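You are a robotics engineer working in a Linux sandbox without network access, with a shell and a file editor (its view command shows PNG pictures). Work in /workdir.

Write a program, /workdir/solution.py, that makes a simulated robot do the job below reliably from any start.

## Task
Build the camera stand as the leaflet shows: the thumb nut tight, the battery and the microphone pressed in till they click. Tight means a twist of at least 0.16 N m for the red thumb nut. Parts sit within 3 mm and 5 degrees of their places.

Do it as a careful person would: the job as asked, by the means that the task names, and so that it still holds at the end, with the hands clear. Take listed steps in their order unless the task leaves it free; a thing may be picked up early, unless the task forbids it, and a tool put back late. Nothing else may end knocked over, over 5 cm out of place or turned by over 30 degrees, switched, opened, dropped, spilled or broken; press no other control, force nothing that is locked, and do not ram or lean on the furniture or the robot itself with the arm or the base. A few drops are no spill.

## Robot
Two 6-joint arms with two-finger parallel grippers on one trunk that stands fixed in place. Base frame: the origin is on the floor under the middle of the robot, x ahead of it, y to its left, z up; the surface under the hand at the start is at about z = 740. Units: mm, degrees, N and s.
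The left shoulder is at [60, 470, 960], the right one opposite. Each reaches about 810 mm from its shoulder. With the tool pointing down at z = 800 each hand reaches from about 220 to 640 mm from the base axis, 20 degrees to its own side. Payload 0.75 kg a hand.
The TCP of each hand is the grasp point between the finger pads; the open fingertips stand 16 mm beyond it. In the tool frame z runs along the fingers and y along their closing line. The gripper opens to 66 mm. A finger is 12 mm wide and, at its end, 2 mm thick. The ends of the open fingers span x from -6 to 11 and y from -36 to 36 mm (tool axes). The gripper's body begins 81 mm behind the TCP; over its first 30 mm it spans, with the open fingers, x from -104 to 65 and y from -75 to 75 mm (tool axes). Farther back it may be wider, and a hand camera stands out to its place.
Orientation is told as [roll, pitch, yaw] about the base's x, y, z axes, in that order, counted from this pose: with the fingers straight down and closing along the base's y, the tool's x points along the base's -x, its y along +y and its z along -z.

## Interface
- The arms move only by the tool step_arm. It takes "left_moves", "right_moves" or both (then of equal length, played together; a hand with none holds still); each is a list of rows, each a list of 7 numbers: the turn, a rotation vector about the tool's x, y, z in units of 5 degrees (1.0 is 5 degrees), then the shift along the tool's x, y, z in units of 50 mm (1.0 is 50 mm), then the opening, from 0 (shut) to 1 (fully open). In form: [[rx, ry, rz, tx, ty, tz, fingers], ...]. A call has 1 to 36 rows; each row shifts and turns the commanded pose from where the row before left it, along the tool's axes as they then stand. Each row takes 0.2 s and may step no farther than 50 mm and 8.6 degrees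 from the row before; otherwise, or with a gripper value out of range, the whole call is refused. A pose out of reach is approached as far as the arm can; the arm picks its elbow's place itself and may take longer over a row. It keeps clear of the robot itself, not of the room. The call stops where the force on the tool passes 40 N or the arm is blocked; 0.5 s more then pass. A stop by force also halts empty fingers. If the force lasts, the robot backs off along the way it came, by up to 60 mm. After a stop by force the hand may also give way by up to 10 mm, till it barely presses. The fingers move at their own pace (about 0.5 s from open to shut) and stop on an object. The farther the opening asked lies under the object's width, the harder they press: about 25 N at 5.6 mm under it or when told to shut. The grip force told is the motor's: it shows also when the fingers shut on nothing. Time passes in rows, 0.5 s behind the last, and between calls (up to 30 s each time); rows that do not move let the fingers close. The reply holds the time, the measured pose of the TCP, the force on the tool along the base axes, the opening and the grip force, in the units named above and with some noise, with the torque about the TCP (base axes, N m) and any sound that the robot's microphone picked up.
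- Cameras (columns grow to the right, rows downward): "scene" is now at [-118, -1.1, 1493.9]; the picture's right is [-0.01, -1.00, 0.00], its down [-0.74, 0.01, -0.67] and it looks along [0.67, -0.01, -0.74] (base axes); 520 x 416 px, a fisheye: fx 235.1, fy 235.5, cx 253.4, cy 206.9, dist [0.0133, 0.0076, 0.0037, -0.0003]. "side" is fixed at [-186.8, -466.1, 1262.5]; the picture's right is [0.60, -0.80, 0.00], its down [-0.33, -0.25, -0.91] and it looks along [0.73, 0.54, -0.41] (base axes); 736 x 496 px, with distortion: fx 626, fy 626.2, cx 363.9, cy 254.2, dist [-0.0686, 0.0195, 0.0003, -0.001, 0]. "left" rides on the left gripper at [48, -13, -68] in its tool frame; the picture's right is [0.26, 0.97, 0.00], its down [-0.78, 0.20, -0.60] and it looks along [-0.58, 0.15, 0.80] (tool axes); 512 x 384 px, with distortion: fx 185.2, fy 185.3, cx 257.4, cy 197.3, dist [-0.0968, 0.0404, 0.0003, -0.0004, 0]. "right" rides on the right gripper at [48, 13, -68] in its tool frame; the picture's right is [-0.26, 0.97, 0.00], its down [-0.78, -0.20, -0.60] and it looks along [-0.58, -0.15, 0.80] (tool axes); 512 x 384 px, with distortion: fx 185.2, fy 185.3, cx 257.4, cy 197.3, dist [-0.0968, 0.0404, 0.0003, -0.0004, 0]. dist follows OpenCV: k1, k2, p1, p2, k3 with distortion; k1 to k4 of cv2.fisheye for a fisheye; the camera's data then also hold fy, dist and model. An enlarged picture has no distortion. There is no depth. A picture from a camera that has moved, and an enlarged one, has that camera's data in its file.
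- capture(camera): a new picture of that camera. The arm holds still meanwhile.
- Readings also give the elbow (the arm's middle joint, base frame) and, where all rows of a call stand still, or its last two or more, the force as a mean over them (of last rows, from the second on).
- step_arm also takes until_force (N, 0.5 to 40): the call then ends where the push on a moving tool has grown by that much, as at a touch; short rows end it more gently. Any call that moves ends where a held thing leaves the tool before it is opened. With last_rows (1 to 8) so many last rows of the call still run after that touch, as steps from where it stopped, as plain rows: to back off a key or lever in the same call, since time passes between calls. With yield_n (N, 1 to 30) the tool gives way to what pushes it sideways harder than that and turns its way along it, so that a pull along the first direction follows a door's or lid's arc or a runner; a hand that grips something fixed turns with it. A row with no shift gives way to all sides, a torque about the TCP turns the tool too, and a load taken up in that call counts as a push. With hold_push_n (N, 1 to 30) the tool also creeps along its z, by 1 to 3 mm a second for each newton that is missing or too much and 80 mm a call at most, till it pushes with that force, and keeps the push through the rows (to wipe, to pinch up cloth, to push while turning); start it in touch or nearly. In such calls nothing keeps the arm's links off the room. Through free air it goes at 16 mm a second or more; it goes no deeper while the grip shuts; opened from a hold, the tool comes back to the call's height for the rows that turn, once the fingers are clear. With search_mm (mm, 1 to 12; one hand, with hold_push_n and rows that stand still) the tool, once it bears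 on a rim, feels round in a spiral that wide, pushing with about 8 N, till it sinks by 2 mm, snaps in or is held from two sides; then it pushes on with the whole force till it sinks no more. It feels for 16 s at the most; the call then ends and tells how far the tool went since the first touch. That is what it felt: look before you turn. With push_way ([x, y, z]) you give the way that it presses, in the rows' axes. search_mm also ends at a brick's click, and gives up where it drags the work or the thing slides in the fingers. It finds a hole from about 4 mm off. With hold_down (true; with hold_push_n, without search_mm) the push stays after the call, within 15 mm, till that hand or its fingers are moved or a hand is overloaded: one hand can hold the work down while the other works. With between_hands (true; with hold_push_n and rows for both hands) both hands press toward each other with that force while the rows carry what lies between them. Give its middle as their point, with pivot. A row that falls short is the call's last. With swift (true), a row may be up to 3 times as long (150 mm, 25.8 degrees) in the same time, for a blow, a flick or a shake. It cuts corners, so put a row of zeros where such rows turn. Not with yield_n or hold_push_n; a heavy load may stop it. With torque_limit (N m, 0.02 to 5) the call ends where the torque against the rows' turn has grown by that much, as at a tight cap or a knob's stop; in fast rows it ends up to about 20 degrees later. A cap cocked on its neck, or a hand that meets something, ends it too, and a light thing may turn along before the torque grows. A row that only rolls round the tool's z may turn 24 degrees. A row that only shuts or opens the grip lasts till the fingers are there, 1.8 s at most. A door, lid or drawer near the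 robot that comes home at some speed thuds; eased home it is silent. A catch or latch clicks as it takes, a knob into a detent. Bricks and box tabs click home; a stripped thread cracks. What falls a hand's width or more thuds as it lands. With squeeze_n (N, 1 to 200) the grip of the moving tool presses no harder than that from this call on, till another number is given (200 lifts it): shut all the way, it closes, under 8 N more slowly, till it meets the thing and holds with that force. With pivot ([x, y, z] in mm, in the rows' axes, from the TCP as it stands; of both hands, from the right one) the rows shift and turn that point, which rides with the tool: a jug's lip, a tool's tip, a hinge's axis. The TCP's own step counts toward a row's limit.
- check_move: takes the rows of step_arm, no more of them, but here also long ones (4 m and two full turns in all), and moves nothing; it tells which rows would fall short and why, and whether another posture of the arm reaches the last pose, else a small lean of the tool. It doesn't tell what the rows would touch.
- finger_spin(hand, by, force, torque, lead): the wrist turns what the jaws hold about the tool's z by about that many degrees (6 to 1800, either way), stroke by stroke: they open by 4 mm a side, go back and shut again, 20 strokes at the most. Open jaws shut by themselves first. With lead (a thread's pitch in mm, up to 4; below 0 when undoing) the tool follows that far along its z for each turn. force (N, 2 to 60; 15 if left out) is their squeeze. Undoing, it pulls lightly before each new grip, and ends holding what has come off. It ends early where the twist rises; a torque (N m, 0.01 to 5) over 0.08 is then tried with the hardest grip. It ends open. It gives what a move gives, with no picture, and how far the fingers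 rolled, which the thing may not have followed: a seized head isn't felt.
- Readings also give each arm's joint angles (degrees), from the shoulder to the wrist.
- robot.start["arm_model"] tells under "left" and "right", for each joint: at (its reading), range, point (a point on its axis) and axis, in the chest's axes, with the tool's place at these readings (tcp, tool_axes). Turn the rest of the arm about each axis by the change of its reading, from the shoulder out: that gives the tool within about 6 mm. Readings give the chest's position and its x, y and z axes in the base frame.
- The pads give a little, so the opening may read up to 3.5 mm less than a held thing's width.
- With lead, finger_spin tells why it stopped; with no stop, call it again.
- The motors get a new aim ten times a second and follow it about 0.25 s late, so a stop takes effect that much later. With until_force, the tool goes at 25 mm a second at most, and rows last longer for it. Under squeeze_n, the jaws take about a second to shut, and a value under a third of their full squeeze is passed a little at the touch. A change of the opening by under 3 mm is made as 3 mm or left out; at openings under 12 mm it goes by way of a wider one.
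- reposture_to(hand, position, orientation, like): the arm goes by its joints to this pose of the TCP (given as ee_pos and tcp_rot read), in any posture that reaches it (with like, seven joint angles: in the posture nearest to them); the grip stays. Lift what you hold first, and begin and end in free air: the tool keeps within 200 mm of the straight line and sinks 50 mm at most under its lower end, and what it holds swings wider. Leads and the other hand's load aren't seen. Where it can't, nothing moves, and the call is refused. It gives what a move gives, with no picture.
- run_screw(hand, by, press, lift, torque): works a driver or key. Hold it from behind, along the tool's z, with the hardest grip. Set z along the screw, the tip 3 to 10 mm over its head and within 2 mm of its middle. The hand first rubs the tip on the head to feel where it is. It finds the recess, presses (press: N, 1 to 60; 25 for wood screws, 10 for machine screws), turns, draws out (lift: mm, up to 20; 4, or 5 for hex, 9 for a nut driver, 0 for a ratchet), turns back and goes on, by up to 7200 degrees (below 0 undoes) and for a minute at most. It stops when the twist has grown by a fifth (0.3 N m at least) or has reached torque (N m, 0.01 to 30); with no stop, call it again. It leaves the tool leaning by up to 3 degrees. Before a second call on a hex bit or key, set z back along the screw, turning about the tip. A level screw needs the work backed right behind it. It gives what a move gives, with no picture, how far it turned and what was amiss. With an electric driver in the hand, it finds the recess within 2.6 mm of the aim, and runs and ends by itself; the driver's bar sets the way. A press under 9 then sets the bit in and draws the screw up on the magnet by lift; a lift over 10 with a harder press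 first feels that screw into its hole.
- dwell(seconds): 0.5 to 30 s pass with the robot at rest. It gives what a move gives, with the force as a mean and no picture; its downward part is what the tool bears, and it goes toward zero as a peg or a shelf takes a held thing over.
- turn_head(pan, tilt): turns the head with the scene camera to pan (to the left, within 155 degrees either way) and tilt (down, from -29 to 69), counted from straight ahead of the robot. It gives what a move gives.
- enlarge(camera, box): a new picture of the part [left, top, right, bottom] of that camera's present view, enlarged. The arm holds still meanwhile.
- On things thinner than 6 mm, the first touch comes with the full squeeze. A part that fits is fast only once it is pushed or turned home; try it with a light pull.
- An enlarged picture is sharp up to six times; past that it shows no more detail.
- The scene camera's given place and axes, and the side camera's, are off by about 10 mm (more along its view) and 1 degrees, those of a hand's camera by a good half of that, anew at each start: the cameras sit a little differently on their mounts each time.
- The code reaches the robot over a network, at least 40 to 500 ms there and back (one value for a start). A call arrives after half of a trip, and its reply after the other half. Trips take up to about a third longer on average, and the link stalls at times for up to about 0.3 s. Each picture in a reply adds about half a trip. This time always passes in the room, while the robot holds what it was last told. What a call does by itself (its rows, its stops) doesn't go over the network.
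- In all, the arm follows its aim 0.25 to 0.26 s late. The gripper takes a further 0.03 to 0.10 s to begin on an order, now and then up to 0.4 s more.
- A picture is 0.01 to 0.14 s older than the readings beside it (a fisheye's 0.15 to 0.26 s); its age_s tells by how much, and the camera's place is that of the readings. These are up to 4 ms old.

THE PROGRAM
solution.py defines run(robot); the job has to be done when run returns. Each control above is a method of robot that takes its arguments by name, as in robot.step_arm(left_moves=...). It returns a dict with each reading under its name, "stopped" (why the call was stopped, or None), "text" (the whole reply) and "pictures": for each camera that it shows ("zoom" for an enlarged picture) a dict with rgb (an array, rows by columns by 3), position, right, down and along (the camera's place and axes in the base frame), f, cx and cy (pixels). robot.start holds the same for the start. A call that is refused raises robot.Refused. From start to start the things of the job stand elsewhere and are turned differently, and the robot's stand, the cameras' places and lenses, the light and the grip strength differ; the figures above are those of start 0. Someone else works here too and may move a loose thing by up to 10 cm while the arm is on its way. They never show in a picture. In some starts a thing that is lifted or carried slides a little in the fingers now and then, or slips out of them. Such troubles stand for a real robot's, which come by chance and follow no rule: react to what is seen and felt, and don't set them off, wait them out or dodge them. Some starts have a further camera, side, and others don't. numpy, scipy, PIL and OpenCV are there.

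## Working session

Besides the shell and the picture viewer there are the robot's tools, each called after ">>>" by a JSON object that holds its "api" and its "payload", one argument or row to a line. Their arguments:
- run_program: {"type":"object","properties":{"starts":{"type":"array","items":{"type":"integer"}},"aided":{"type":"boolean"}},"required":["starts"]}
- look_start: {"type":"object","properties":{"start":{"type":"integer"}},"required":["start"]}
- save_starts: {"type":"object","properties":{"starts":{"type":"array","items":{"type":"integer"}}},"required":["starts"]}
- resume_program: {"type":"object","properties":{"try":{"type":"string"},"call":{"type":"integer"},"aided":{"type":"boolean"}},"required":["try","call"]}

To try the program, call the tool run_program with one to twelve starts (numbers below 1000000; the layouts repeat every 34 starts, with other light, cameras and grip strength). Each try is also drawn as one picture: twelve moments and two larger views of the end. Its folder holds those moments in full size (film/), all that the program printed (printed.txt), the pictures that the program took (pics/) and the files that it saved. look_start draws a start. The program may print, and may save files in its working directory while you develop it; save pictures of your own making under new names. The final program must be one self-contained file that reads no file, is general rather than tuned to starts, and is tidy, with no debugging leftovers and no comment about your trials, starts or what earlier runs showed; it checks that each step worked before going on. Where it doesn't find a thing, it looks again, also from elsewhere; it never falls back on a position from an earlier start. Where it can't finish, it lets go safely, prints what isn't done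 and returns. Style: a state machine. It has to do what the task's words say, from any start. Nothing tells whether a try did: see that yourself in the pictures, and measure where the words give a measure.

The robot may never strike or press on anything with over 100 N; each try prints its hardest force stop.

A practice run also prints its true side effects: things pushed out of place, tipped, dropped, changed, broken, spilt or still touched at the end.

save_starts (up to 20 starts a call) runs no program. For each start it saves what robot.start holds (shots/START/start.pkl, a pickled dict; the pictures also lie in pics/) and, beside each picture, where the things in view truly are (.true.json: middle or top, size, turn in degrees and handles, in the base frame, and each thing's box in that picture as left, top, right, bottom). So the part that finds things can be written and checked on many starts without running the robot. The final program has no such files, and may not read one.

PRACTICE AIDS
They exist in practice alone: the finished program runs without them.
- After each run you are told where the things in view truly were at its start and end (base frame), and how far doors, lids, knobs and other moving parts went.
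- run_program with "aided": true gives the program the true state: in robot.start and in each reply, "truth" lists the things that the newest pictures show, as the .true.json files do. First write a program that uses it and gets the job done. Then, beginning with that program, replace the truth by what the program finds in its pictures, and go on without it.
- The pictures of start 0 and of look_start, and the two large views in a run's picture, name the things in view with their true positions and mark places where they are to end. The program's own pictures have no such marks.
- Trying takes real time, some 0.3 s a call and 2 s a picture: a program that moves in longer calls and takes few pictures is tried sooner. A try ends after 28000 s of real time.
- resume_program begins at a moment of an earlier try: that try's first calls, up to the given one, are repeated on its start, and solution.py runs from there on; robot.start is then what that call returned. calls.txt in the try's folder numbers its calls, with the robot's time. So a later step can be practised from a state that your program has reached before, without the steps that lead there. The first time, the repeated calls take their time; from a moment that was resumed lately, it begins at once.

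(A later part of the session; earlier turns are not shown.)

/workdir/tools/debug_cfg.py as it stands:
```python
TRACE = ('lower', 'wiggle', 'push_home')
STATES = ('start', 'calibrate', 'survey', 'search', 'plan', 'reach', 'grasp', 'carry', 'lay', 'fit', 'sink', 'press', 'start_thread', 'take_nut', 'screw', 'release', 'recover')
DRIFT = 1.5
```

View /workdir/start0/pics/000_side.png

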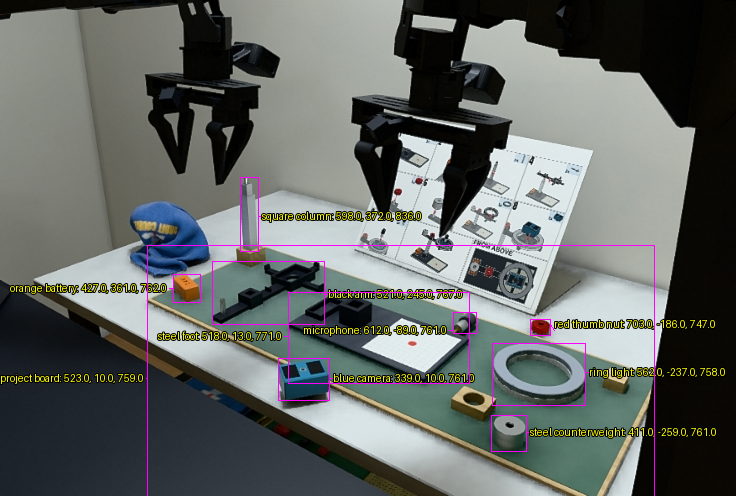

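```bash
cd /workdir && ls && cat build.sh && wc -l src/*.py && awk 'length>120 {print FILENAME": "FNR": "length}' src/*.py
```

```text
build.sh
exp
pics
runs
shots
solution.py
src
start0
tools
#!/bin/bash
# usage: build.sh -> final;   build.sh dev [STOP_AT] [MAX_TRIES] [state.pkl to resume from] [extra.py] -> with the development wrapper
cd /workdir
cat src/*.py > solution.py
if [ "$1" = dev ]; then
cat $5 /dev/null >> solution.py
cat >> solution.py <<X
STOP_AT = "$2"; MAX_TRIES = ${3:-99}; RESUME = "$( [ -n "$4" ] && base64 -w0 $4)"
$(cat tools/debug_cfg.py)
X
cat tools/debug.py >> solution.py
fi
python3 -c "exec(open('solution.py').read())" && rm -f log.txt && wc -l solution.py
    15 src/00_head.py
   119 src/10_geom.py
   123 src/20_mesh.py
   198 src/30_parts.py
   348 src/40_vision.py
   208 src/50_find.py
   348 src/60_arm.py
   392 src/70_plan.py
   623 src/80_job.py
  2374 total
src/40_vision.py: 344: 121
src/50_find.py: 56: 122
src/80_job.py: 481: 121
```

```bash
cd /workdir && cat src/00_head.py src/10_geom.py src/20_mesh.py src/30_parts.py
```

```text
"""Builds the camera stand of the leaflet with two arms.

The parts are known as simple meshes. They are found and followed by fitting those meshes to the
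pictures; the fixed board is the reference that calibrates the cameras and the soft arms. A state
machine takes each part through look, pick, (re-lay), fit and check, in the leaflet's order.
Units: mm, degrees, N. Poses are 4 x 4 matrices.
"""
import copy
import functools
import itertools

import cv2
import numpy as np
from scipy.spatial.transform import Rotation

# ---------------------------------------------------------------- geometry

UP = np.array([0.0, 0.0, 1.0])


def unit(v):
    v = np.asarray(v, float)
    return v / np.maximum(np.linalg.norm(v, axis=-1, keepdims=True), 1e-12)


def skew(v):
    return np.array([[0, -v[2], v[1]], [v[2], 0, -v[0]], [-v[1], v[0], 0.0]])


def exp_rot(w):
    """Rotation matrix of a rotation vector in degrees."""
    angle = np.radians(np.linalg.norm(w))
    K = skew(unit(w))
    return np.eye(3) + np.sin(angle) * K + (1 - np.cos(angle)) * K @ K


def log_rot(R):
    return Rotation.from_matrix(R).as_rotvec(degrees=True)


def axis_rot(axis, degrees):
    """Rotations about x, y or z (axis 0, 1, 2); degrees may be an array."""
    a = np.radians(np.asarray(degrees, float))
    i, j = (axis + 1) % 3, (axis + 2) % 3
    R = np.zeros(a.shape + (3, 3))
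    R[..., axis, axis] = 1
    R[..., i, i] = R[..., j, j] = np.cos(a)
    R[..., j, i] = np.sin(a)
    R[..., i, j] = -np.sin(a)
    return R


def rot_x(a):
    return axis_rot(0, a)


def rot_y(a):
    return axis_rot(1, a)


def rot_z(a):
    return axis_rot(2, a)


def rot_between(a, b):
    """The shortest rotation that takes direction a to direction b."""
    axis = np.cross(unit(a), unit(b))
    if np.linalg.norm(axis) < 1e-9:
        axis = np.cross(unit(a), np.eye(3)[1 if abs(unit(a)[1]) < 0.9 else 0])
    return exp_rot(unit(axis) * angle_between(a, b))


def angle_between(a, b):
    return float(np.degrees(np.arccos(np.clip(unit(a) @ unit(b), -1, 1))))


def frame(R=np.eye(3), p=(0, 0, 0)):
    R, p = np.asarray(R, float), np.asarray(p, float)
    T = np.zeros(np.broadcast_shapes(R.shape[:-2], p.shape[:-1]) + (4, 4))
    T[..., :3, :3], T[..., :3, 3], T[..., 3, 3] = R, p, 1
    return T


def shift(x=0.0, y=0.0, z=0.0):
    return frame(p=(x, y, z))


def inv(T):
    R = np.swapaxes(T[..., :3, :3], -1, -2)
    return frame(R, -(R @ T[..., :3, 3:])[..., 0])


def apply(T, points):
    return np.asarray(points, float) @ T[:3, :3].T + T[:3, 3]


def twist(x, centre):
    """The motion that shifts by x[:3] and turns by x[3:] about centre."""
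    R = exp_rot(x[3:])
    return frame(R, centre + x[:3] - R @ centre)


def twist_between(A, B, centre):
    """The twist about centre that takes pose A to pose B."""
    D = B @ inv(A)
    return np.r_[apply(D, centre) - centre, log_rot(D[:3, :3])]


def gap(A, B):
    """Distance and angle between two poses."""
    x = twist_between(A, B, A[:3, 3])
    return float(np.linalg.norm(x[:3])), float(np.linalg.norm(x[3:]))


def blend(A, B, t):
    return twist(t * twist_between(A, B, A[:3, 3]), A[:3, 3]) @ A


def spread(mm, degrees):
    """Covariance of a twist with these standard deviations."""
    return np.diag(np.r_[np.broadcast_to(mm, 3), np.broadcast_to(degrees, 3)].astype(float) ** 2)


def carried(covariance, T, centre):
    """A covariance given in the axes of frame T and about its origin, as one about centre in the world."""
    R = T[:3, :3]
    A = np.block([[R, np.radians(skew(T[:3, 3] - centre)) @ R], [np.zeros((3, 3)), R]])
    return A @ covariance @ A.T


def cube(middle, half):
    return middle + np.array(list(itertools.product((-1, 1), repeat=3))) * half


# ---------------------------------------------------------------- meshes

def rect(half_x, half_y, z, x=0.0, y=0.0):
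    return np.array([[x + i * half_x, y + j * half_y, z] for i, j in ((1, 1), (-1, 1), (-1, -1), (1, -1))], float)


def octagon(half_x, half_y, cut, z):
    """A rectangle with its corners cut off."""
    quarter = np.array([[half_x, half_y - cut, z], [half_x - cut, half_y, z]], float)
    half = np.r_[quarter, quarter[::-1] * [-1, 1, 1]]
    return np.r_[half, half * [-1, -1, 1]]


def circle(radius, z, x=0.0, y=0.0, n=32):
    a = np.arange(n) * 2 * np.pi / n
    return np.c_[x + radius * np.cos(a), y + radius * np.sin(a), np.full(n, float(z))]


class Mesh:
    """Quads with a colour each, and the edges between them."""

    def __init__(self):
        self.quads, self.normals, self.colours = np.zeros((0, 4, 3)), np.zeros((0, 3)), np.zeros(0, int)
        self.ends, self.sides, self.sharp = np.zeros((0, 2, 3)), np.zeros((0, 2), int), np.zeros(0, bool)

    def loft(self, colour, *rings, hollow=False, edges=True):
        """Adds a solid through these outlines: up its outside, and down the inside if it is hollow."""
        rings = list(rings)
        if hollow:
            rings.append(rings[0])
        else:
            rings = [rings[0] * 0 + rings[0].mean(0)] + rings + [rings[-1] * 0 + rings[-1].mean(0)]
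        R = np.array(rings)
        S = np.roll(R, -1, 1)
        quads = np.stack([R[:-1], S[:-1], S[1:], R[1:]], 2)
        normals = unit(np.cross(quads[:, :, 2] - quads[:, :, 0], quads[:, :, 3] - quads[:, :, 1]))
        index = len(self.quads) + np.arange(quads[..., 0, 0].size).reshape(quads.shape[:2])
        self.quads = np.concatenate([self.quads, quads.reshape(-1, 4, 3)])
        self.normals = np.concatenate([self.normals, normals.reshape(-1, 3)])
        self.colours = np.r_[self.colours, np.full(index.size, colour)]
        if edges:
            ends = np.concatenate([quads[:, :, [0, 1]], quads[:, :, [0, 3]]]).reshape(-1, 2, 3)
            beside = np.concatenate([np.roll(index, 1, 0), np.roll(index, 1, 1)])
            sides = np.c_[np.tile(index.ravel(), 2), beside.ravel()]
            bend = np.sum(self.normals[sides[:, 0]] * self.normals[sides[:, 1]], 1)
            keep = (np.linalg.norm(ends[:, 1] - ends[:, 0], axis=1) > 1e-6) & (bend < 0.99999)
            self.ends = np.concatenate([self.ends, ends[keep]])
            self.sides = np.concatenate([self.sides, sides[keep]])
            self.sharp = np.r_[self.sharp, bend[keep] < 0.94]
        return self

    def box(self, colour, x0, x1, y0, y1, z0, z1, **options):
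        half, middle = (abs(x1 - x0) / 2, abs(y1 - y0) / 2), ((x0 + x1) / 2, (y0 + y1) / 2)
        return self.loft(colour, rect(*half, z0, *middle), rect(*half, z1, *middle), **options)

    def lathe(self, colour, *profile, x=0.0, y=0.0, n=32, **options):
        return self.loft(colour, *[circle(r, z, x, y, n) for r, z in profile], **options)

    def stack(self, colour, *profile, x=0.0, y=0.0, **options):
        return self.loft(colour, *[rect(a, b, z, x, y) for a, b, z in profile], **options)

    def block(self, colour, half_x, half_y, z0, z1, bevel):
        """Adds a box with all its edges bevelled."""
        end, side = (half_x - bevel, half_y - bevel, 0.01), (half_x, half_y, bevel)
        return self.loft(colour, octagon(*end, z0), octagon(*side, z0 + bevel), octagon(*side, z1 - bevel),
                         octagon(*end, z1))

    def decal(self, colour, outline):
        """Adds a flat print; its outline is an edge wherever it faces the camera."""
        first = len(self.quads)
        following = np.roll(outline, -1, 0)
        middle = outline * 0 + outline.mean(0)
        self.quads = np.concatenate([self.quads, np.stack([outline, following, middle, middle], 1)])
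        self.normals = np.concatenate([self.normals, unit(np.cross(outline - middle, following - middle))])
        self.colours = np.r_[self.colours, np.full(len(outline), colour)]
        self.ends = np.concatenate([self.ends, np.stack([outline, following], 1)])
        self.sides = np.concatenate([self.sides, np.repeat(first + np.arange(len(outline)), 2).reshape(-1, 2)])
        self.sharp = np.r_[self.sharp, np.ones(len(outline), bool)]
        return self

    def surface(self, spacing):
        """Points spread over the surface, and the quad that each lies on."""
        q = self.quads
        area = np.linalg.norm(np.cross(q[:, 2] - q[:, 0], q[:, 3] - q[:, 1]), axis=1) / 2
        count = int(area.sum() / spacing ** 2) + 1
        k = np.arange(count) + 0.5
        which = np.searchsorted(np.cumsum(area), k * area.sum() / count)
        q = q[which]
        w0, w1 = np.linalg.norm(q[:, 1] - q[:, 0], axis=1), np.linalg.norm(q[:, 2] - q[:, 3], axis=1)
        u, t = (k * 0.7548777 % 1)[:, None], k * 0.5698403 % 1
        v = (t * (w0 + w1) / (w0 + np.sqrt(w0 ** 2 + t * (w1 ** 2 - w0 ** 2)) + 1e-9))[:, None]
        return (q[:, 0] * (1 - u) + q[:, 1] * u) * (1 - v) + (q[:, 3] * (1 - u) + q[:, 2] * u) * v, which


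def cast(rays, solids):
    """Depth (in ray lengths) at which rays from the origin first meet the (mesh, pose) pairs,
    with the number of that pair and of its quad."""
    rays = np.asarray(rays, np.float32)
    depth = np.full(len(rays), np.inf, np.float32)
    owner, face = np.full(len(rays), -1), np.zeros(len(rays), int)
    for number, (mesh, T) in enumerate(solids):
        quads, normals = apply(T, mesh.quads), mesh.normals @ T[:3, :3].T
        offset = np.sum(quads[:, 0] * normals, 1)
        front = np.flatnonzero(offset < -1e-6)
        if not len(front):
            continue
        middle = (quads.max((0, 1)) + quads.min((0, 1))) / 2
        radius = np.linalg.norm(quads - middle, axis=2).max()
        near = np.flatnonzero(np.linalg.norm(np.cross(unit(rays), middle), axis=1) < radius)
        quads = quads[front]
        walls = np.cross(np.roll(quads, -1, 1), quads).astype(np.float32)
        inside = np.ones((len(near), len(front)), bool)
        for k in range(4):
            inside &= rays[near] @ walls[:, k].T >= -1e-4
        i, j = np.nonzero(inside)
        i, j = near[i], front[j]
        d = offset[j] / np.minimum(np.sum(rays[i] * normals[j], 1), -1e-9)
        order = np.argsort(-d)
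        order = order[d[order] < depth[i[order]]]
        depth[i[order]], owner[i[order]], face[i[order]] = d[order], number, j[order]
    return depth, owner, face


# ---------------------------------------------------------------- the kit
# The world frame is the board's: its origin lies on the table under the board's middle, x points
# away from the robot and y to its left.

WOOD, GREEN, BLACK, WHITE, RED, ORANGE, BLUE, STEEL, GLASS, NAVY = range(10)
MAT, FOOT = 9.0, 19.0
SOCKET, TRAY, GRID = (-5.0, 44.8), (-5.0, 106.9), (-5.0, -63.6)
COLUMN_HOLDER = (75.0, 362.0)
CRADLE, PIN = 110.2, -62.1
LEAFLET_LEAN = 27.0
# Flat tops of the board and of what is fixed on it: x, y, half sizes, height.
TERRACES = [(0, 0, 150, 395, MAT), (-5, 2.5, 68, 127.5, FOOT), (*SOCKET, 19, 19, 53), (*TRAY, 32, 17, 29),
            (-79.6, -206.3, 18, 24, 24.5), (85.3, -345.7, 14, 14, 27), (*COLUMN_HOLDER, 20, 20, 39)]


def ground(points, margin=0.0, terraces=TERRACES):
    """Height of the table or the board under these points."""
    height = np.zeros(np.shape(points)[:-1])
    for x, y, half_x, half_y, top in terraces:
        over = (np.abs(points[..., 0] - x) < half_x + margin) & (np.abs(points[..., 1] - y) < half_y + margin)
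        height[over] = top
    return height


def floor(points):
    """The same without the small things that stand on the board."""
    return ground(points, terraces=TERRACES[:2])


def board_mesh():
    mesh = Mesh().box(WOOD, -150, 150, -395, 395, 0, 7.2).decal(GREEN, rect(144, 389.2, MAT - 0.3))
    for x, y, half_x, half_y, top in TERRACES[4:]:
        mesh.stack(WOOD, (half_x, half_y, MAT), (half_x, half_y, top), x=x, y=y)
    return mesh.decal(WOOD, circle(13.9, TERRACES[4][4] + 0.1, *TERRACES[4][:2]))


def leaflet_mesh():
    """The leaflet's panel with the frames of its drawings; the origin is the middle of its lower edge."""
    T = frame(rot_y(LEAFLET_LEAN) @ [[0, 0, -1], [-1, 0, 0], [0, 1, 0]])
    mesh = Mesh().loft(WHITE, *[apply(T, rect(209, 150.5, z, 0, 152.5)) for z in (-3, 0)])
    for half_x, half_y, x in ((201, 132, 0), (201, 44, 0), (50.2, 132, -50.2), (50.2, 132, 50.2)):
        mesh.decal(WHITE, apply(T, rect(half_x, half_y, 0.1, x, 142)))
    return mesh


def foot_mesh():
    mesh = Mesh().stack(BLACK, (68, 127.5, MAT), (68, 127.5, FOOT - 1), (67, 126.5, FOOT), x=-5, y=2.5)
    mesh.decal(WHITE, rect(55.7, 55.7, FOOT + 0.1, *GRID)).decal(RED, circle(6.5, FOOT + 0.2, *GRID, n=16))
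    mesh.stack(BLACK, (18.9, 18.9, FOOT), (18.9, 18.9, 53), (11.7, 11.7, 53), (10.3, 10.3, 51.6), (10.3, 10.3, FOOT),
               x=SOCKET[0], y=SOCKET[1], hollow=True)
    return mesh.stack(BLACK, (32.1, 16.9, FOOT), (32.1, 16.9, 28.8), (29.6, 14.6, 28.8), (28.3, 13.3, 27.5),
                      (28.3, 13.3, FOOT), x=TRAY[0], y=TRAY[1], hollow=True)


def column_mesh():
    mesh = Mesh().stack(STEEL, (10, 10, 0), (10, 10, 140))
    mesh.stack(STEEL, (7.05, 7.05, 140), (7.05, 7.05, 160.4), (5.5, 5.5, 162))
    return mesh.lathe(STEEL, (4, 162), (4, 173), (3, 174), n=16)


def arm_mesh():
    mesh = Mesh().box(BLACK, -77.8, -14.9, -10.8, 10.8, 0, 7.2).box(BLACK, 14.9, CRADLE - 33.9, -10.8, 10.8, 0, 7.2)
    mesh.stack(BLACK, (14.9, 14.9, 0), (14.9, 14.9, 22), (7.3, 7.3, 22), (7.3, 7.3, 0), hollow=True)
    mesh.lathe(STEEL, (4.05, 7.2), (4.05, 33.2), (2.7, 37), x=PIN, n=16)
    mesh.stack(BLACK, (33.9, 24.9, 0), (33.9, 24.9, 17.2), (32, 23, 17.2), (30.5, 21.5, 15.7), (30.5, 21.5, 0),
               x=CRADLE, hollow=True)
    a = np.radians(np.arange(0, 360, 15))
    hole = np.c_[np.cos(a), np.sin(a), 0 * a]
    rim = hole / np.maximum(np.abs(hole[:, :1]) / 30.5, np.abs(hole[:, 1:2]) / 21.5) + [CRADLE, 0, 0]
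    hole = 14.8 * hole + [CRADLE, 0, 0]
    mesh.loft(BLACK, rim, rim + 6.9 * UP, hole + 6.9 * UP, hole, hollow=True, edges=False)
    mesh.lathe(BLACK, (14.81, 0), (14.81, 6.9), (14.8, 6.9), (14.8, 0), x=CRADLE, n=24, hollow=True)
    for turn, inner in ((0, 33.9), (90, 24.9), (180, None), (270, 24.9)):
        T = frame(rot_z(turn), (CRADLE, 0, 0))
        if inner:
            mesh.loft(BLACK, *[apply(T, rect((69 - inner) / 2, 5.8, z, (69 + inner) / 2)) for z in (0, 7)])
        mesh.loft(BLACK, *[apply(T, rect(half, 5.8, z, 69 - half)) for half, z in ((2.2, 7), (2.2, 13.8), (1, 16))])
    return mesh


def camera_mesh():
    mesh = Mesh().block(BLUE, 30, 21, 13, 43, 1.5).lathe(BLACK, (10.5, 0), (12, 1.5), (12, 13))
    mesh.decal(GLASS, rect(10, 14.9, 43.1, 17.1)).decal(GLASS, rect(10, 14.9, 43.1, -17.1))
    return mesh.decal(STEEL, circle(4.1, 43.1, n=16)).decal(BLACK, circle(2.4, 43.2, n=16))


def microphone_mesh():
    mesh = Mesh().lathe(WOOD, (0.8, 0), (1.7, 1.5), (1.7, 14), n=12).lathe(STEEL, (8, 14), (8, 34), n=24)
    return mesh.lathe(BLACK, (8.7, 34), (12, 37.3), (12, 54), (8.3, 60), n=24)


def tube_mesh(colour, *profile, n=32):
    return Mesh().lathe(colour, *profile, hollow=True, n=n)


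def nut_mesh():
    return tube_mesh(RED, (9.5, 0), (9.5, 4.4), (15, 4.5), (15, 14.55), (14.55, 15), (4.75, 15), (4.3, 14.55), (4.3, 0),
                     n=40)


class Part:
    """A part of the kit, and what is known of it at present.

    anchor: the middle of its main patch of colour. order: how many turns about its z leave it the same.
    ups: its directions that can point up when it lies about; the steady ones come first.
    pinches: (point, closing axis, width) for the fingertips. seat: its pose on the part named base.
    travel: how far it moves from the first touch to its seat. fastening: what is done to it there.
    """

    def __init__(self, name, mesh, colour, anchor, order, ups, steady, pinches, base, seat, travel, fastening=None):
        self.name, self.mesh, self.colour, self.anchor = name, mesh, colour, np.array(anchor, float)
        self.order, self.ups, self.steady, self.pinches = order, unit(ups), steady, pinches
        self.base, self.seat, self.travel, self.fastening = base, seat, travel, fastening
        self.corners = np.unique(mesh.quads.reshape(-1, 3).round(2), axis=0)
        self.skin = mesh.surface(3.0)[0]
        self.dabs, faces = mesh.surface(3.0 * np.sqrt(len(self.skin) / 150))
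        self.dab_colours = mesh.colours[faces]
        self.radius = np.linalg.norm(self.corners - self.anchor, axis=1).max()
        self.sprawl = np.linalg.norm((self.corners - self.anchor) @ rot_between(self.ups[0], UP)[:2].T, axis=1).max()
        self.twins = frame(rot_z(np.arange(order) * 360 / order))
        self.rise = max(45.0, travel + 25)
        self.entry = 2.0 if fastening == "thread" else 4.0
        self.sway = 2.0 if name in ("ring light", "thumb nut") else 0.8
        self.play = spread(0.3, 0.7) if base else spread((0.7, 0.7, 0.05), (0.05, 0.05, 0.3))
        self.pose, self.ink, self.threaded, self.seated = None, np.zeros(4), False, False

    @property
    def round(self):
        return self.order > 4

    def found_at(self, pose):
        """Notes that the part lies loose at a new pose."""
        self.pose, self.ink, self.threaded, self.seated = pose, np.zeros(4), False, False

    def chain(self):
        """The parts that carry this one in the stand, from the foot up, and itself."""
        return (self.base.chain() if self.base else ()) + (self,)

    def place(self):
        """Its pose in the finished stand."""
        return self.base.place() @ self.seat if self.base else self.pose

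    def middle(self, pose=None):
        return apply(self.pose if pose is None else pose, self.anchor)

    def lying(self, up, yaw, x, y):
        """Its pose when it lies with its anchor over x, y."""
        R = rot_z(yaw) @ rot_between(up, UP)
        height = floor(np.array([x, y])) - ((self.corners - self.anchor) @ R[2]).min()
        return frame(R, (x, y, height)) @ shift(*-self.anchor)

    def yaws(self, up, step):
        """The turns about the vertical that give different looks."""
        if up[2] > 0.999:
            return [0.0] if self.round else np.arange(0, 360 / self.order, step)
        return np.arange(0, 360, step)

    def nearest_twin(self, pose, like):
        """Of the poses that look the same as pose, the one nearest to like."""
        M = pose[:3, :3].T @ like[:3, :3]
        turn = np.degrees(np.arctan2(M[1, 0] - M[0, 1], M[0, 0] + M[1, 1]))
        if not self.round:
            turn = np.round(turn * self.order / 360) * 360 / self.order
        return pose @ frame(rot_z(turn))


def make_kit():
    """The parts by their names, in the leaflet's order."""
    X, Y, Z = np.eye(3)
    parts = [
        Part("foot", foot_mesh(), BLACK, (-5, 2.5, FOOT), 1, [Z], 1, [], None, np.eye(4), 0),
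        Part("battery", Mesh().block(ORANGE, 28, 13, 0, 26, 1.3), ORANGE, (0, 0, 13), 2, [Z, Y, X, -Z], 2,
             [((0, 0, 23), Y, 26), ((0, 0, 23), X, 56), ((0, 0, 13), X, 56), ((0, 0, 13), Z, 26)],
             "foot", shift(*TRAY, FOOT), 10, "click"),
        Part("column", column_mesh(), STEEL, (0, 0, 80), 4, [Z, X], 2,
             [((0, 0, 85), Y, 20), ((0, 0, 120), Y, 20)], "foot", shift(*SOCKET, FOOT), 34),
        Part("arm", arm_mesh(), BLACK, (CRADLE, 0, 9), 1, [Z], 1,
             [((0, 0, 13), Y, 30), ((0, 0, 18), X, 30)], "column", frame(rot_z(-90), (0, 0, 140)), 22),
        Part("thumb nut", nut_mesh(), RED, (0, 0, 9), 24, [Z, X], 1,
             [((0, 0, 11.5), Y, 30)], "column", shift(0, 0, 162.4), 11.6, "thread"),
        Part("counterweight", tube_mesh(STEEL, (19, 0), (19, 24), (5.5, 24), (4.3, 22.8), (4.3, 0)), STEEL,
             (0, 0, 12), 24, [Z, X], 1, [((0, 0, 14), Y, 38)], "arm", shift(PIN, 0, 7.2), 30),
        Part("ring light", tube_mesh(STEEL, (64, 0), (64, 17), (63, 18), (46.6, 18), (45.6, 17), (45.6, 0), n=64),
             STEEL, (0, 0, 14), 36, [Z], 1, [((0, 54.8, 13), Y, 18.4), ((0, 54.8, 16), Y, 18.4)],
             "arm", shift(CRADLE, 0, 7), 9),
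        Part("camera", camera_mesh(), BLUE, (0, 0, 28), 2, [Z, Y, X, -Z, (0, 0.81, 0.59), (0.58, 0, 0.81)], 3,
             [((0, 0, 34), Y, 42), ((0, 0, 34), X, 60), ((0, 0, 28), X, 60)],
             "arm", shift(CRADLE, 0, -6.1), 10.3),
        Part("microphone", microphone_mesh(), BLACK, (0, 0, 46), 24, [X, (0.95, 0, -0.3), (0.75, 0, 0.66), Z], 1,
             [((0, 0, 44), Y, 24), ((0, 0, 51), Y, 24), ((0, 0, 24), Y, 16), ((0, 0, 4.5), Y, 3.4)],
             "camera", shift(0, 0, 29), 14, "click"),
    ]
    kit = {part.name: part for part in parts}
    for part in parts:
        part.base = kit.get(part.base)
    return kit
```

```bash
cd /workdir && cat src/40_vision.py
```

```text
# ---------------------------------------------------------------- fitting meshes to pictures

def lookup(image, u, v):
    """Interpolated values of an image at arrays of columns and rows."""
    shape = np.shape(u)
    u, v = (np.asarray(a, np.float32).reshape(-1, shape[-1]) for a in (u, v))
    values = cv2.remap(image, u, v, cv2.INTER_LINEAR, borderMode=cv2.BORDER_REPLICATE)
    return values.reshape(shape + image.shape[2:])


def best_of(results):
    """Of pairs of a score and something else, the one with the highest score."""
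    return max(results, key=lambda result: result[0])


def ramp(x, zero, one):
    return np.clip((x - zero) / (one - zero), 0, 1)


def colour_maps(rgb):
    """How well each pixel agrees with each of the kit's colours, after a white balance on the table."""
    image = cv2.GaussianBlur(rgb.astype(np.float32), (0, 0), 0.8)
    pale = image.min(2)
    white = np.median(image[pale >= np.percentile(pale, 85)], 0)
    white = np.clip(white / white.mean(), 0.88, 1.12) * max(white.mean(), 130)
    hue, saturation, value = cv2.split(cv2.cvtColor((image / white).astype(np.float32), cv2.COLOR_RGB2HSV))
    saturation = saturation * value / (value + 0.08)

    def tint(middle, half, least):
        off = np.abs((hue - middle + 180) % 360 - 180)
        return ramp(off, half + 6, half) * ramp(saturation, 0.6 * least, least)

    plain = ramp(saturation, 0.34, 0.22)
    black = ramp(saturation, 0.45, 0.3) * ramp(value, 0.6, 0.3)
    green, blue = tint(135, 30, 0.22), tint(195, 10, 0.4)
    steel = np.maximum(plain * ramp(value, 0.15, 0.45), 0.5 * np.maximum(black, green))
    return np.array([tint(42, 9, 0.3), green, black, plain * ramp(value, 0.8, 0.92), tint(0, 8, 0.5), tint(26, 8, 0.45),
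                     blue, steel, (1 - blue) * (1 - green) * ramp(value, 0.95, 0.7), tint(228, 16, 0.4)], np.float32)


def camera_pose(picture):
    U, _, V = np.linalg.svd(np.c_[picture["right"], picture["down"], picture["along"]])
    return frame(U @ V, picture["position"])


class View:
    """An undistorted picture, with the best known pose of its camera."""

    def __init__(self, picture, pose, nodes=()):
        self.rgb = picture["rgb"]
        self.f, self.centre = picture["f"], np.array([picture["cx"], picture["cy"]]) - 0.5
        self.size = np.array(self.rgb.shape[1::-1])
        self.pose, self.nodes = pose, nodes
        self.hidden = np.zeros(self.rgb.shape[:2], np.uint8)
        tone = cv2.GaussianBlur(np.sqrt(self.rgb.astype(np.float32) + 12) * 16, (0, 0), 0.9)
        self.dx = cv2.Sobel(tone, cv2.CV_32F, 1, 0, scale=0.125)
        self.dy = cv2.Sobel(tone, cv2.CV_32F, 0, 1, scale=0.125)
        self.grain = max(1.2, 2.5 * float(np.median(np.linalg.norm(self.dx, axis=2))))
        self.maps = {}

    def colours(self):
        return colour_maps(self.rgb)

    def pixels(self, local):
        return local[..., :2] / np.maximum(local[..., 2:], 1.0) * self.f + self.centre

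    def project(self, points):
        return self.pixels(apply(inv(self.pose), points))

    def rays(self, uv):
        """Directions, in the camera's axes, through these pixels."""
        xy = (np.asarray(uv, float) - self.centre) / self.f
        return np.concatenate([xy, np.ones(xy.shape[:-1] + (1,))], -1)

    def on_plane(self, uv, z):
        rays = self.rays(uv) @ self.pose[:3, :3].T
        return self.pose[:3, 3] + rays * (z - self.pose[2, 3]) / np.minimum(rays[..., 2:], -1e-3)

    def shows(self, uv, margin=3):
        inside = np.all((uv > margin) & (uv < self.size - 1 - margin), -1)
        ij = np.clip(uv + 0.5, 0, self.size - 1).astype(int)
        return inside & (self.hidden[ij[..., 1], ij[..., 0]] == 0)

    def values(self, maps, layers, uv, elsewhere=0.0):
        """Values of a stack of maps at these pixels."""
        u, v = (np.clip(uv[..., k] + 0.5, 0, self.size[k] - 1).astype(int) for k in range(2))
        return np.where(self.shows(uv, 0), maps[layers, v, u], elsewhere)

    def average(self, maps, layers, uv, prior):
        """The mean of such values along each row; a pixel that is not shown counts a little, with the prior."""
        weights = np.where(self.shows(uv, 0), 1.0, 0.35)
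        return np.sum(self.values(maps, layers, uv, prior) * weights, -1) / weights.sum(-1)

    def unblocked(self, points, bodies):
        """Which of these points no body hides."""
        to_camera = inv(self.pose)
        local = apply(to_camera, points)
        depth = cast(local, [(b.mesh, to_camera @ b.pose) for b in bodies])[0]
        return (depth > 1 - 0.5 / np.maximum(local[:, 2], 1)) & (local[:, 2] > 25)

    def silhouette(self, quads, pose):
        quads = apply(inv(self.pose) @ pose, quads)
        mask = np.zeros_like(self.hidden)
        for quad in quads[quads[:, :, 2].max(1) > 1]:
            cv2.fillConvexPoly(mask, np.clip(self.pixels(quad), -20000, 20000).astype(np.int32), 1)
        return mask

    def cover(self, mesh, pose, margin):
        """Masks out what a roughly known thing near the camera hides."""
        self.hidden |= cv2.dilate(self.silhouette(mesh.quads, pose), np.ones((2 * int(margin) + 1,) * 2, np.uint8))

    def cloth(self, colours):
        """A mask of the large patches of these colours, with the stripes in them."""
        scale = min(self.f / (1.3 * max(self.pose[2, 3], 60)), 6)
        seam, speck = (cv2.getStructuringElement(cv2.MORPH_ELLIPSE, (int(mm * scale) | 1,) * 2) for mm in (16, 5))
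        mask = cv2.morphologyEx((self.colours[colours].max(0) > 0.6).astype(np.uint8), cv2.MORPH_OPEN, speck)
        count, labels, stats, _ = cv2.connectedComponentsWithStats(cv2.morphologyEx(mask, cv2.MORPH_CLOSE, seam))
        large = stats[:, cv2.CC_STAT_AREA] > min((65 * scale) ** 2, 12000)
        return cv2.dilate((large & (np.arange(count) > 0))[labels].astype(np.uint8), speck)

    def looking_for(self, part, bodies):
        """A copy that is blind to what these bodies explain, and to cloth that may lie over the part."""
        known, alike = np.zeros_like(self.hidden), np.zeros_like(self.hidden)
        for body in bodies:
            outline = Outline(self, body, bodies, np.zeros(3), 5000)
            run = 2 * outline.normal[:, ::-1] * [1, -1]
            strokes = np.round(np.stack([outline.uv - run, outline.uv + run], 1)).astype(np.int32)
            cv2.polylines(known, list(strokes), False, 1, 2)
            alike |= self.silhouette(body.mesh.quads[body.mesh.colours == part.colour], body.pose)
        view = copy.copy(self)
        view.colours, view.maps = self.colours.copy(), {}
        view.colours[part.colour] *= 1 - 0.5 * alike
        view.dx, view.dy = (np.where(known[..., None], 0, d).astype(np.float32) for d in (self.dx, self.dy))
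        view.hidden = self.hidden | self.cloth([colour for colour in (ORANGE, NAVY) if colour != part.colour])
        return view

    def strength(self, across, along):
        g = np.maximum(np.linalg.norm(across, axis=-1) - np.linalg.norm(along, axis=-1), 0)
        return g * g / (g * g + (2 * self.grain) ** 2), g

    def edge_maps(self, reach):
        """For eight directions, how strong an edge lies within about reach pixels."""
        if reach not in self.maps:
            if reach == 0:
                turns = [(np.float32(np.cos(a)), np.float32(np.sin(a))) for a in np.arange(8) * np.pi / 8]
                maps = [self.strength(c * self.dx + s * self.dy, 1.5 * (c * self.dy - s * self.dx))[0]
                        * (cv2.dilate(self.hidden, np.ones((3, 3), np.uint8)) == 0) for c, s in turns]
            else:
                kernel = cv2.getStructuringElement(cv2.MORPH_ELLIPSE, (reach | 1,) * 2)
                maps = [cv2.GaussianBlur(cv2.dilate(cv2.GaussianBlur(m, (0, 0), 1.0), kernel), (0, 0), 0.6 * reach)
                        for m in self.edge_maps(0)]
            self.maps[reach] = np.array(maps, np.float32)
        return self.maps[reach]


class Body:
    """A mesh at a pose. In a fit it moves with the sum of the twists that nodes names."""

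    def __init__(self, mesh, pose, nodes=(), fitted=True):
        self.mesh, self.pose, self.nodes, self.fitted = mesh, pose, nodes, fitted


def scenery(bodies):
    """The bodies of a dict as things that only hide others."""
    return [Body(body.mesh, body.pose, fitted=False) for body in bodies.values()]


class Outline:
    """Points on the edges of one body that one view shows, and how they move with a twist."""

    def __init__(self, view, body, others, centre, count, whole=False):
        mesh, to_camera = body.mesh, inv(view.pose)
        T = to_camera @ body.pose
        facing = np.sum(apply(T, mesh.quads[:, 0]) * (mesh.normals @ T[:3, :3].T), 1) < 0
        first, second = facing[mesh.sides].T
        edges = np.flatnonzero((first != second) | (mesh.sharp & first))
        ends = apply(T, mesh.ends[edges])
        steps = np.ceil(np.linalg.norm(ends[:, 1] - ends[:, 0], axis=1) / 0.7).astype(int)
        which = np.repeat(np.arange(len(edges)), steps)
        t = (np.arange(len(which)) - np.repeat(np.cumsum(steps) - steps, steps) + 0.5) / steps[which]
        run = (ends[:, 1] - ends[:, 0])[which]
        points = ends[which, 0] + t[:, None] * run
        uv = view.pixels(points)
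        tangent = view.pixels(points + run / steps[which, None]) - uv
        usable = (view.shows(uv) | whole) & (points[:, 2] > 25)
        length = np.cumsum(np.linalg.norm(tangent, axis=1) * usable)
        spacing = max(3.0, length[-1] / count) if len(length) else 3.0
        keep = np.flatnonzero(np.diff(np.floor(length / spacing), prepend=0) > 0)
        keep = keep[view.unblocked(apply(view.pose, points[keep]), others)]
        self.view, self.body, self.spacing = view, body, spacing
        self.edge, self.t, self.uv = edges[which[keep]], t[keep], uv[keep]
        self.normal = unit(tangent[keep][:, ::-1] * [1, -1])
        points = points[keep]
        self.turn = np.round(np.arctan2(self.normal[:, 1], self.normal[:, 0]) * 8 / np.pi).astype(int) % 8
        self.points = apply(view.pose, points)
        flow = np.zeros((len(keep), 2, 3))
        flow[:, 0, 0] = flow[:, 1, 1] = 1
        flow[:, :, 2] = -points[:, :2] / points[:, 2:]
        flow = (flow * view.f / points[:, 2, None, None]) @ to_camera[:3, :3]
        self.flow = np.concatenate([flow, np.radians(np.cross((self.points - centre)[:, None], flow))], 2)

    def peaks(self, reach):
        """Offsets along the normals at which the picture has edges, and their strengths."""
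        view, n = self.view, self.normal
        offsets = np.arange(-reach - 1, reach + 2)
        uv = self.uv[:, None] + offsets[:, None] * n[:, None]
        dx = dy = 0
        for side in (-1.5, 0, 1.5):
            at = uv + side * (n[:, ::-1] * [1, -1])[:, None]
            dx = dx + lookup(view.dx, at[..., 0], at[..., 1]) / 3
            dy = dy + lookup(view.dy, at[..., 0], at[..., 1]) / 3
        nx, ny = n[:, 0, None, None], n[:, 1, None, None]
        strength, g = view.strength(nx * dx + ny * dy, nx * dy - ny * dx)
        before, middle, after = g[:, :-2], g[:, 1:-1], g[:, 2:]
        top = (middle > before) & (middle >= after) & view.shows(uv[:, 1:-1], 1)
        fraction = 0.5 * (before - after) / np.minimum(before - 2 * middle + after, -1e-6)
        strength = strength[:, 1:-1] * top * (middle / (middle + 15)) ** 0.3
        best = np.argsort(-strength, 1)[:, :6]
        return (np.take_along_axis(offsets[1:-1] + fraction * top, best, 1), np.take_along_axis(strength, best, 1))


class Fit:
    """Moves bodies and cameras, within a prior, until the meshes' edges lie on the pictures' edges."""

    def __init__(self, views, bodies, priors, centre, count=350):
        self.views, self.bodies, self.centre, self.count = views, bodies, np.array(centre, float), count
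        self.slots = {name: slice(6 * i, 6 * i + 6) for i, name in enumerate(priors)}
        self.prior = np.zeros((6 * len(priors),) * 2)
        for name, covariance in priors.items():
            self.prior[self.slots[name], self.slots[name]] = covariance + np.eye(6) * 1e-8
        self.things = views + bodies
        self.start = [thing.pose for thing in self.things]
        self.x, self.covariance = np.zeros(len(self.prior)), self.prior
        self.support = {}

    def mixer(self, nodes):
        M = np.zeros((6, len(self.x)))
        for name in nodes:
            if name in self.slots:
                M[:, self.slots[name]] += np.eye(6)
        return M

    def motion(self, name):
        return twist(self.x[self.slots[name]], self.centre)

    def set(self, x):
        self.x = x
        for thing, pose in zip(self.things, self.start):
            for name in reversed(thing.nodes):
                if name in self.slots:
                    pose = self.motion(name) @ pose
            thing.pose = pose

    def outlines(self, count, moving=None):
        found = []
        for view in self.views:
            for body in self.bodies:
                M = self.mixer(body.nodes) - self.mixer(view.nodes)
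                if body.fitted and (M if moving is None else M[:, self.slots[moving]]).any():
                    outline = Outline(view, body, self.bodies, self.centre, count)
                    if len(outline.uv) > 3:
                        outline.flow = outline.flow @ M
                        found.append(outline)
        return found

    def search(self, name, tries=1500):
        """Coarse-to-fine random search of one twist's prior; gives a few distinct best guesses."""
        outlines, slot = self.outlines(self.count // 3, name), self.slots[name]
        if not outlines:
            return [self.x]
        rng = np.random.default_rng(0)
        root = np.linalg.cholesky(self.prior[slot, slot])
        flows = [(o.flow[:, :, slot] @ root).astype(np.float32) for o in outlines]
        blur = max(np.sqrt(np.mean(np.sum(flow ** 2, (1, 2)))) for flow in flows)
        start = np.linalg.solve(root, self.x[slot])
        z, scale = start[None], 1.2
        while True:
            reach = int(np.clip(2 ** np.round(np.log2(blur * scale / 3)), 1, 16))
            noise = scale * rng.standard_normal((tries, 6))
            noise[:len(z)] = 0
            z = z[np.arange(tries) % len(z)] + noise
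            moves = (z - start).astype(np.float32)
            score = -0.5 * np.sum(z * z, 1) * (0.6 if reach < 3 else 0.15)
            for o, flow in zip(outlines, flows):
                u, v = (np.clip(o.uv[:, k] + 0.5 + moves @ flow[:, k].T, 0, o.view.size[k] - 1).astype(int)
                        for k in range(2))
                score += o.view.edge_maps(reach)[o.turn, v, u].sum(1) * min(o.spacing, 12) / 8
            z = z[np.argsort(-score)]
            if blur * scale < 2.5:
                break
            z, scale = z[:40], scale * 0.6
        across = np.concatenate([np.einsum("nk,nkp->np", o.normal, flow) for o, flow in zip(outlines, flows)])
        best = [z[0]]
        for guess in z[1:300]:
            if len(best) < 3 and min(np.sqrt(np.mean((across @ (guess - b)) ** 2)) for b in best) > 2.5:
                best.append(guess)
        guesses = np.tile(self.x, (len(best), 1))
        guesses[:, slot] = np.array(best) @ root.T
        return guesses

    def refine(self, widths):
        """Matches edges within ever narrower widths (pixels); gives a score of the result."""
        outlines = self.outlines(self.count)
        self.support = {}
        if not outlines:
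            return 0.0
        J = np.concatenate([np.einsum("nk,nkp->np", o.normal, o.flow) for o in outlines])
        offset, strength = (np.concatenate(a) for a in zip(*[o.peaks(int(2.5 * widths[0]) + 2) for o in outlines]))
        worth = np.concatenate([np.full(len(o.uv), min(o.spacing, 12) / 12) for o in outlines])
        stiffness, step = np.linalg.inv(self.prior), np.zeros(len(self.x))
        for width in np.repeat(widths, 3):
            miss = offset - (J @ step)[:, None]
            match = strength * np.exp(-0.5 * (miss / width) ** 2)
            weight = match / (match.sum(1, keepdims=True) + 0.12) * worth[:, None] / max(width, 1.0) ** 2
            H = J.T @ (J * weight.sum(1)[:, None]) + stiffness
            step = step + np.linalg.solve(H, J.T @ np.sum(weight * miss, 1) - stiffness @ (self.x + step))
        self.set(self.x + step)
        self.covariance = np.linalg.inv(H)
        hits = np.minimum(1.5 * np.max(strength * np.exp(-0.5 * (miss / 1.2) ** 2), 1), 1)
        for o, part in zip(outlines, np.split(hits, np.cumsum([len(o.uv) for o in outlines]))):
            sums = np.array([o.normal.T * part @ o.normal, o.normal.T @ o.normal]) * o.spacing
            self.support[o.body] = self.support.get(o.body, 0) + sums
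        return float(np.sum(hits * worth)) - 0.5 * self.x @ stiffness @ self.x

    def solve(self, *searched):
        """Searches for the named twists one after the other, and refines all together."""
        for name in searched:
            results = []
            for guess in self.search(name):
                self.set(guess)
                results.append((self.refine((3.0, 2.0, 1.4)), self.x))
            self.set(best_of(results)[1])
        self.refine((2.0, 1.4, 1.0))
        self.refine((1.2, 0.8))
        return self

    def found(self, name):
        """A twist that was fitted, and its covariance."""
        return self.x[self.slots[name]], self.covariance[self.slots[name], self.slots[name]]

    def matched(self, body=None):
        """The share of a body's visible edges that lie on an edge: of all, and of those of the worst direction."""
        hit, whole = sum((sums for b, sums in self.support.items() if body in (None, b)), np.array([0, 1])[:, None, None]
                         * np.eye(2))
        return np.trace(hit) / np.trace(whole), np.linalg.eigvals(np.linalg.solve(whole, hit)).real.min()
```

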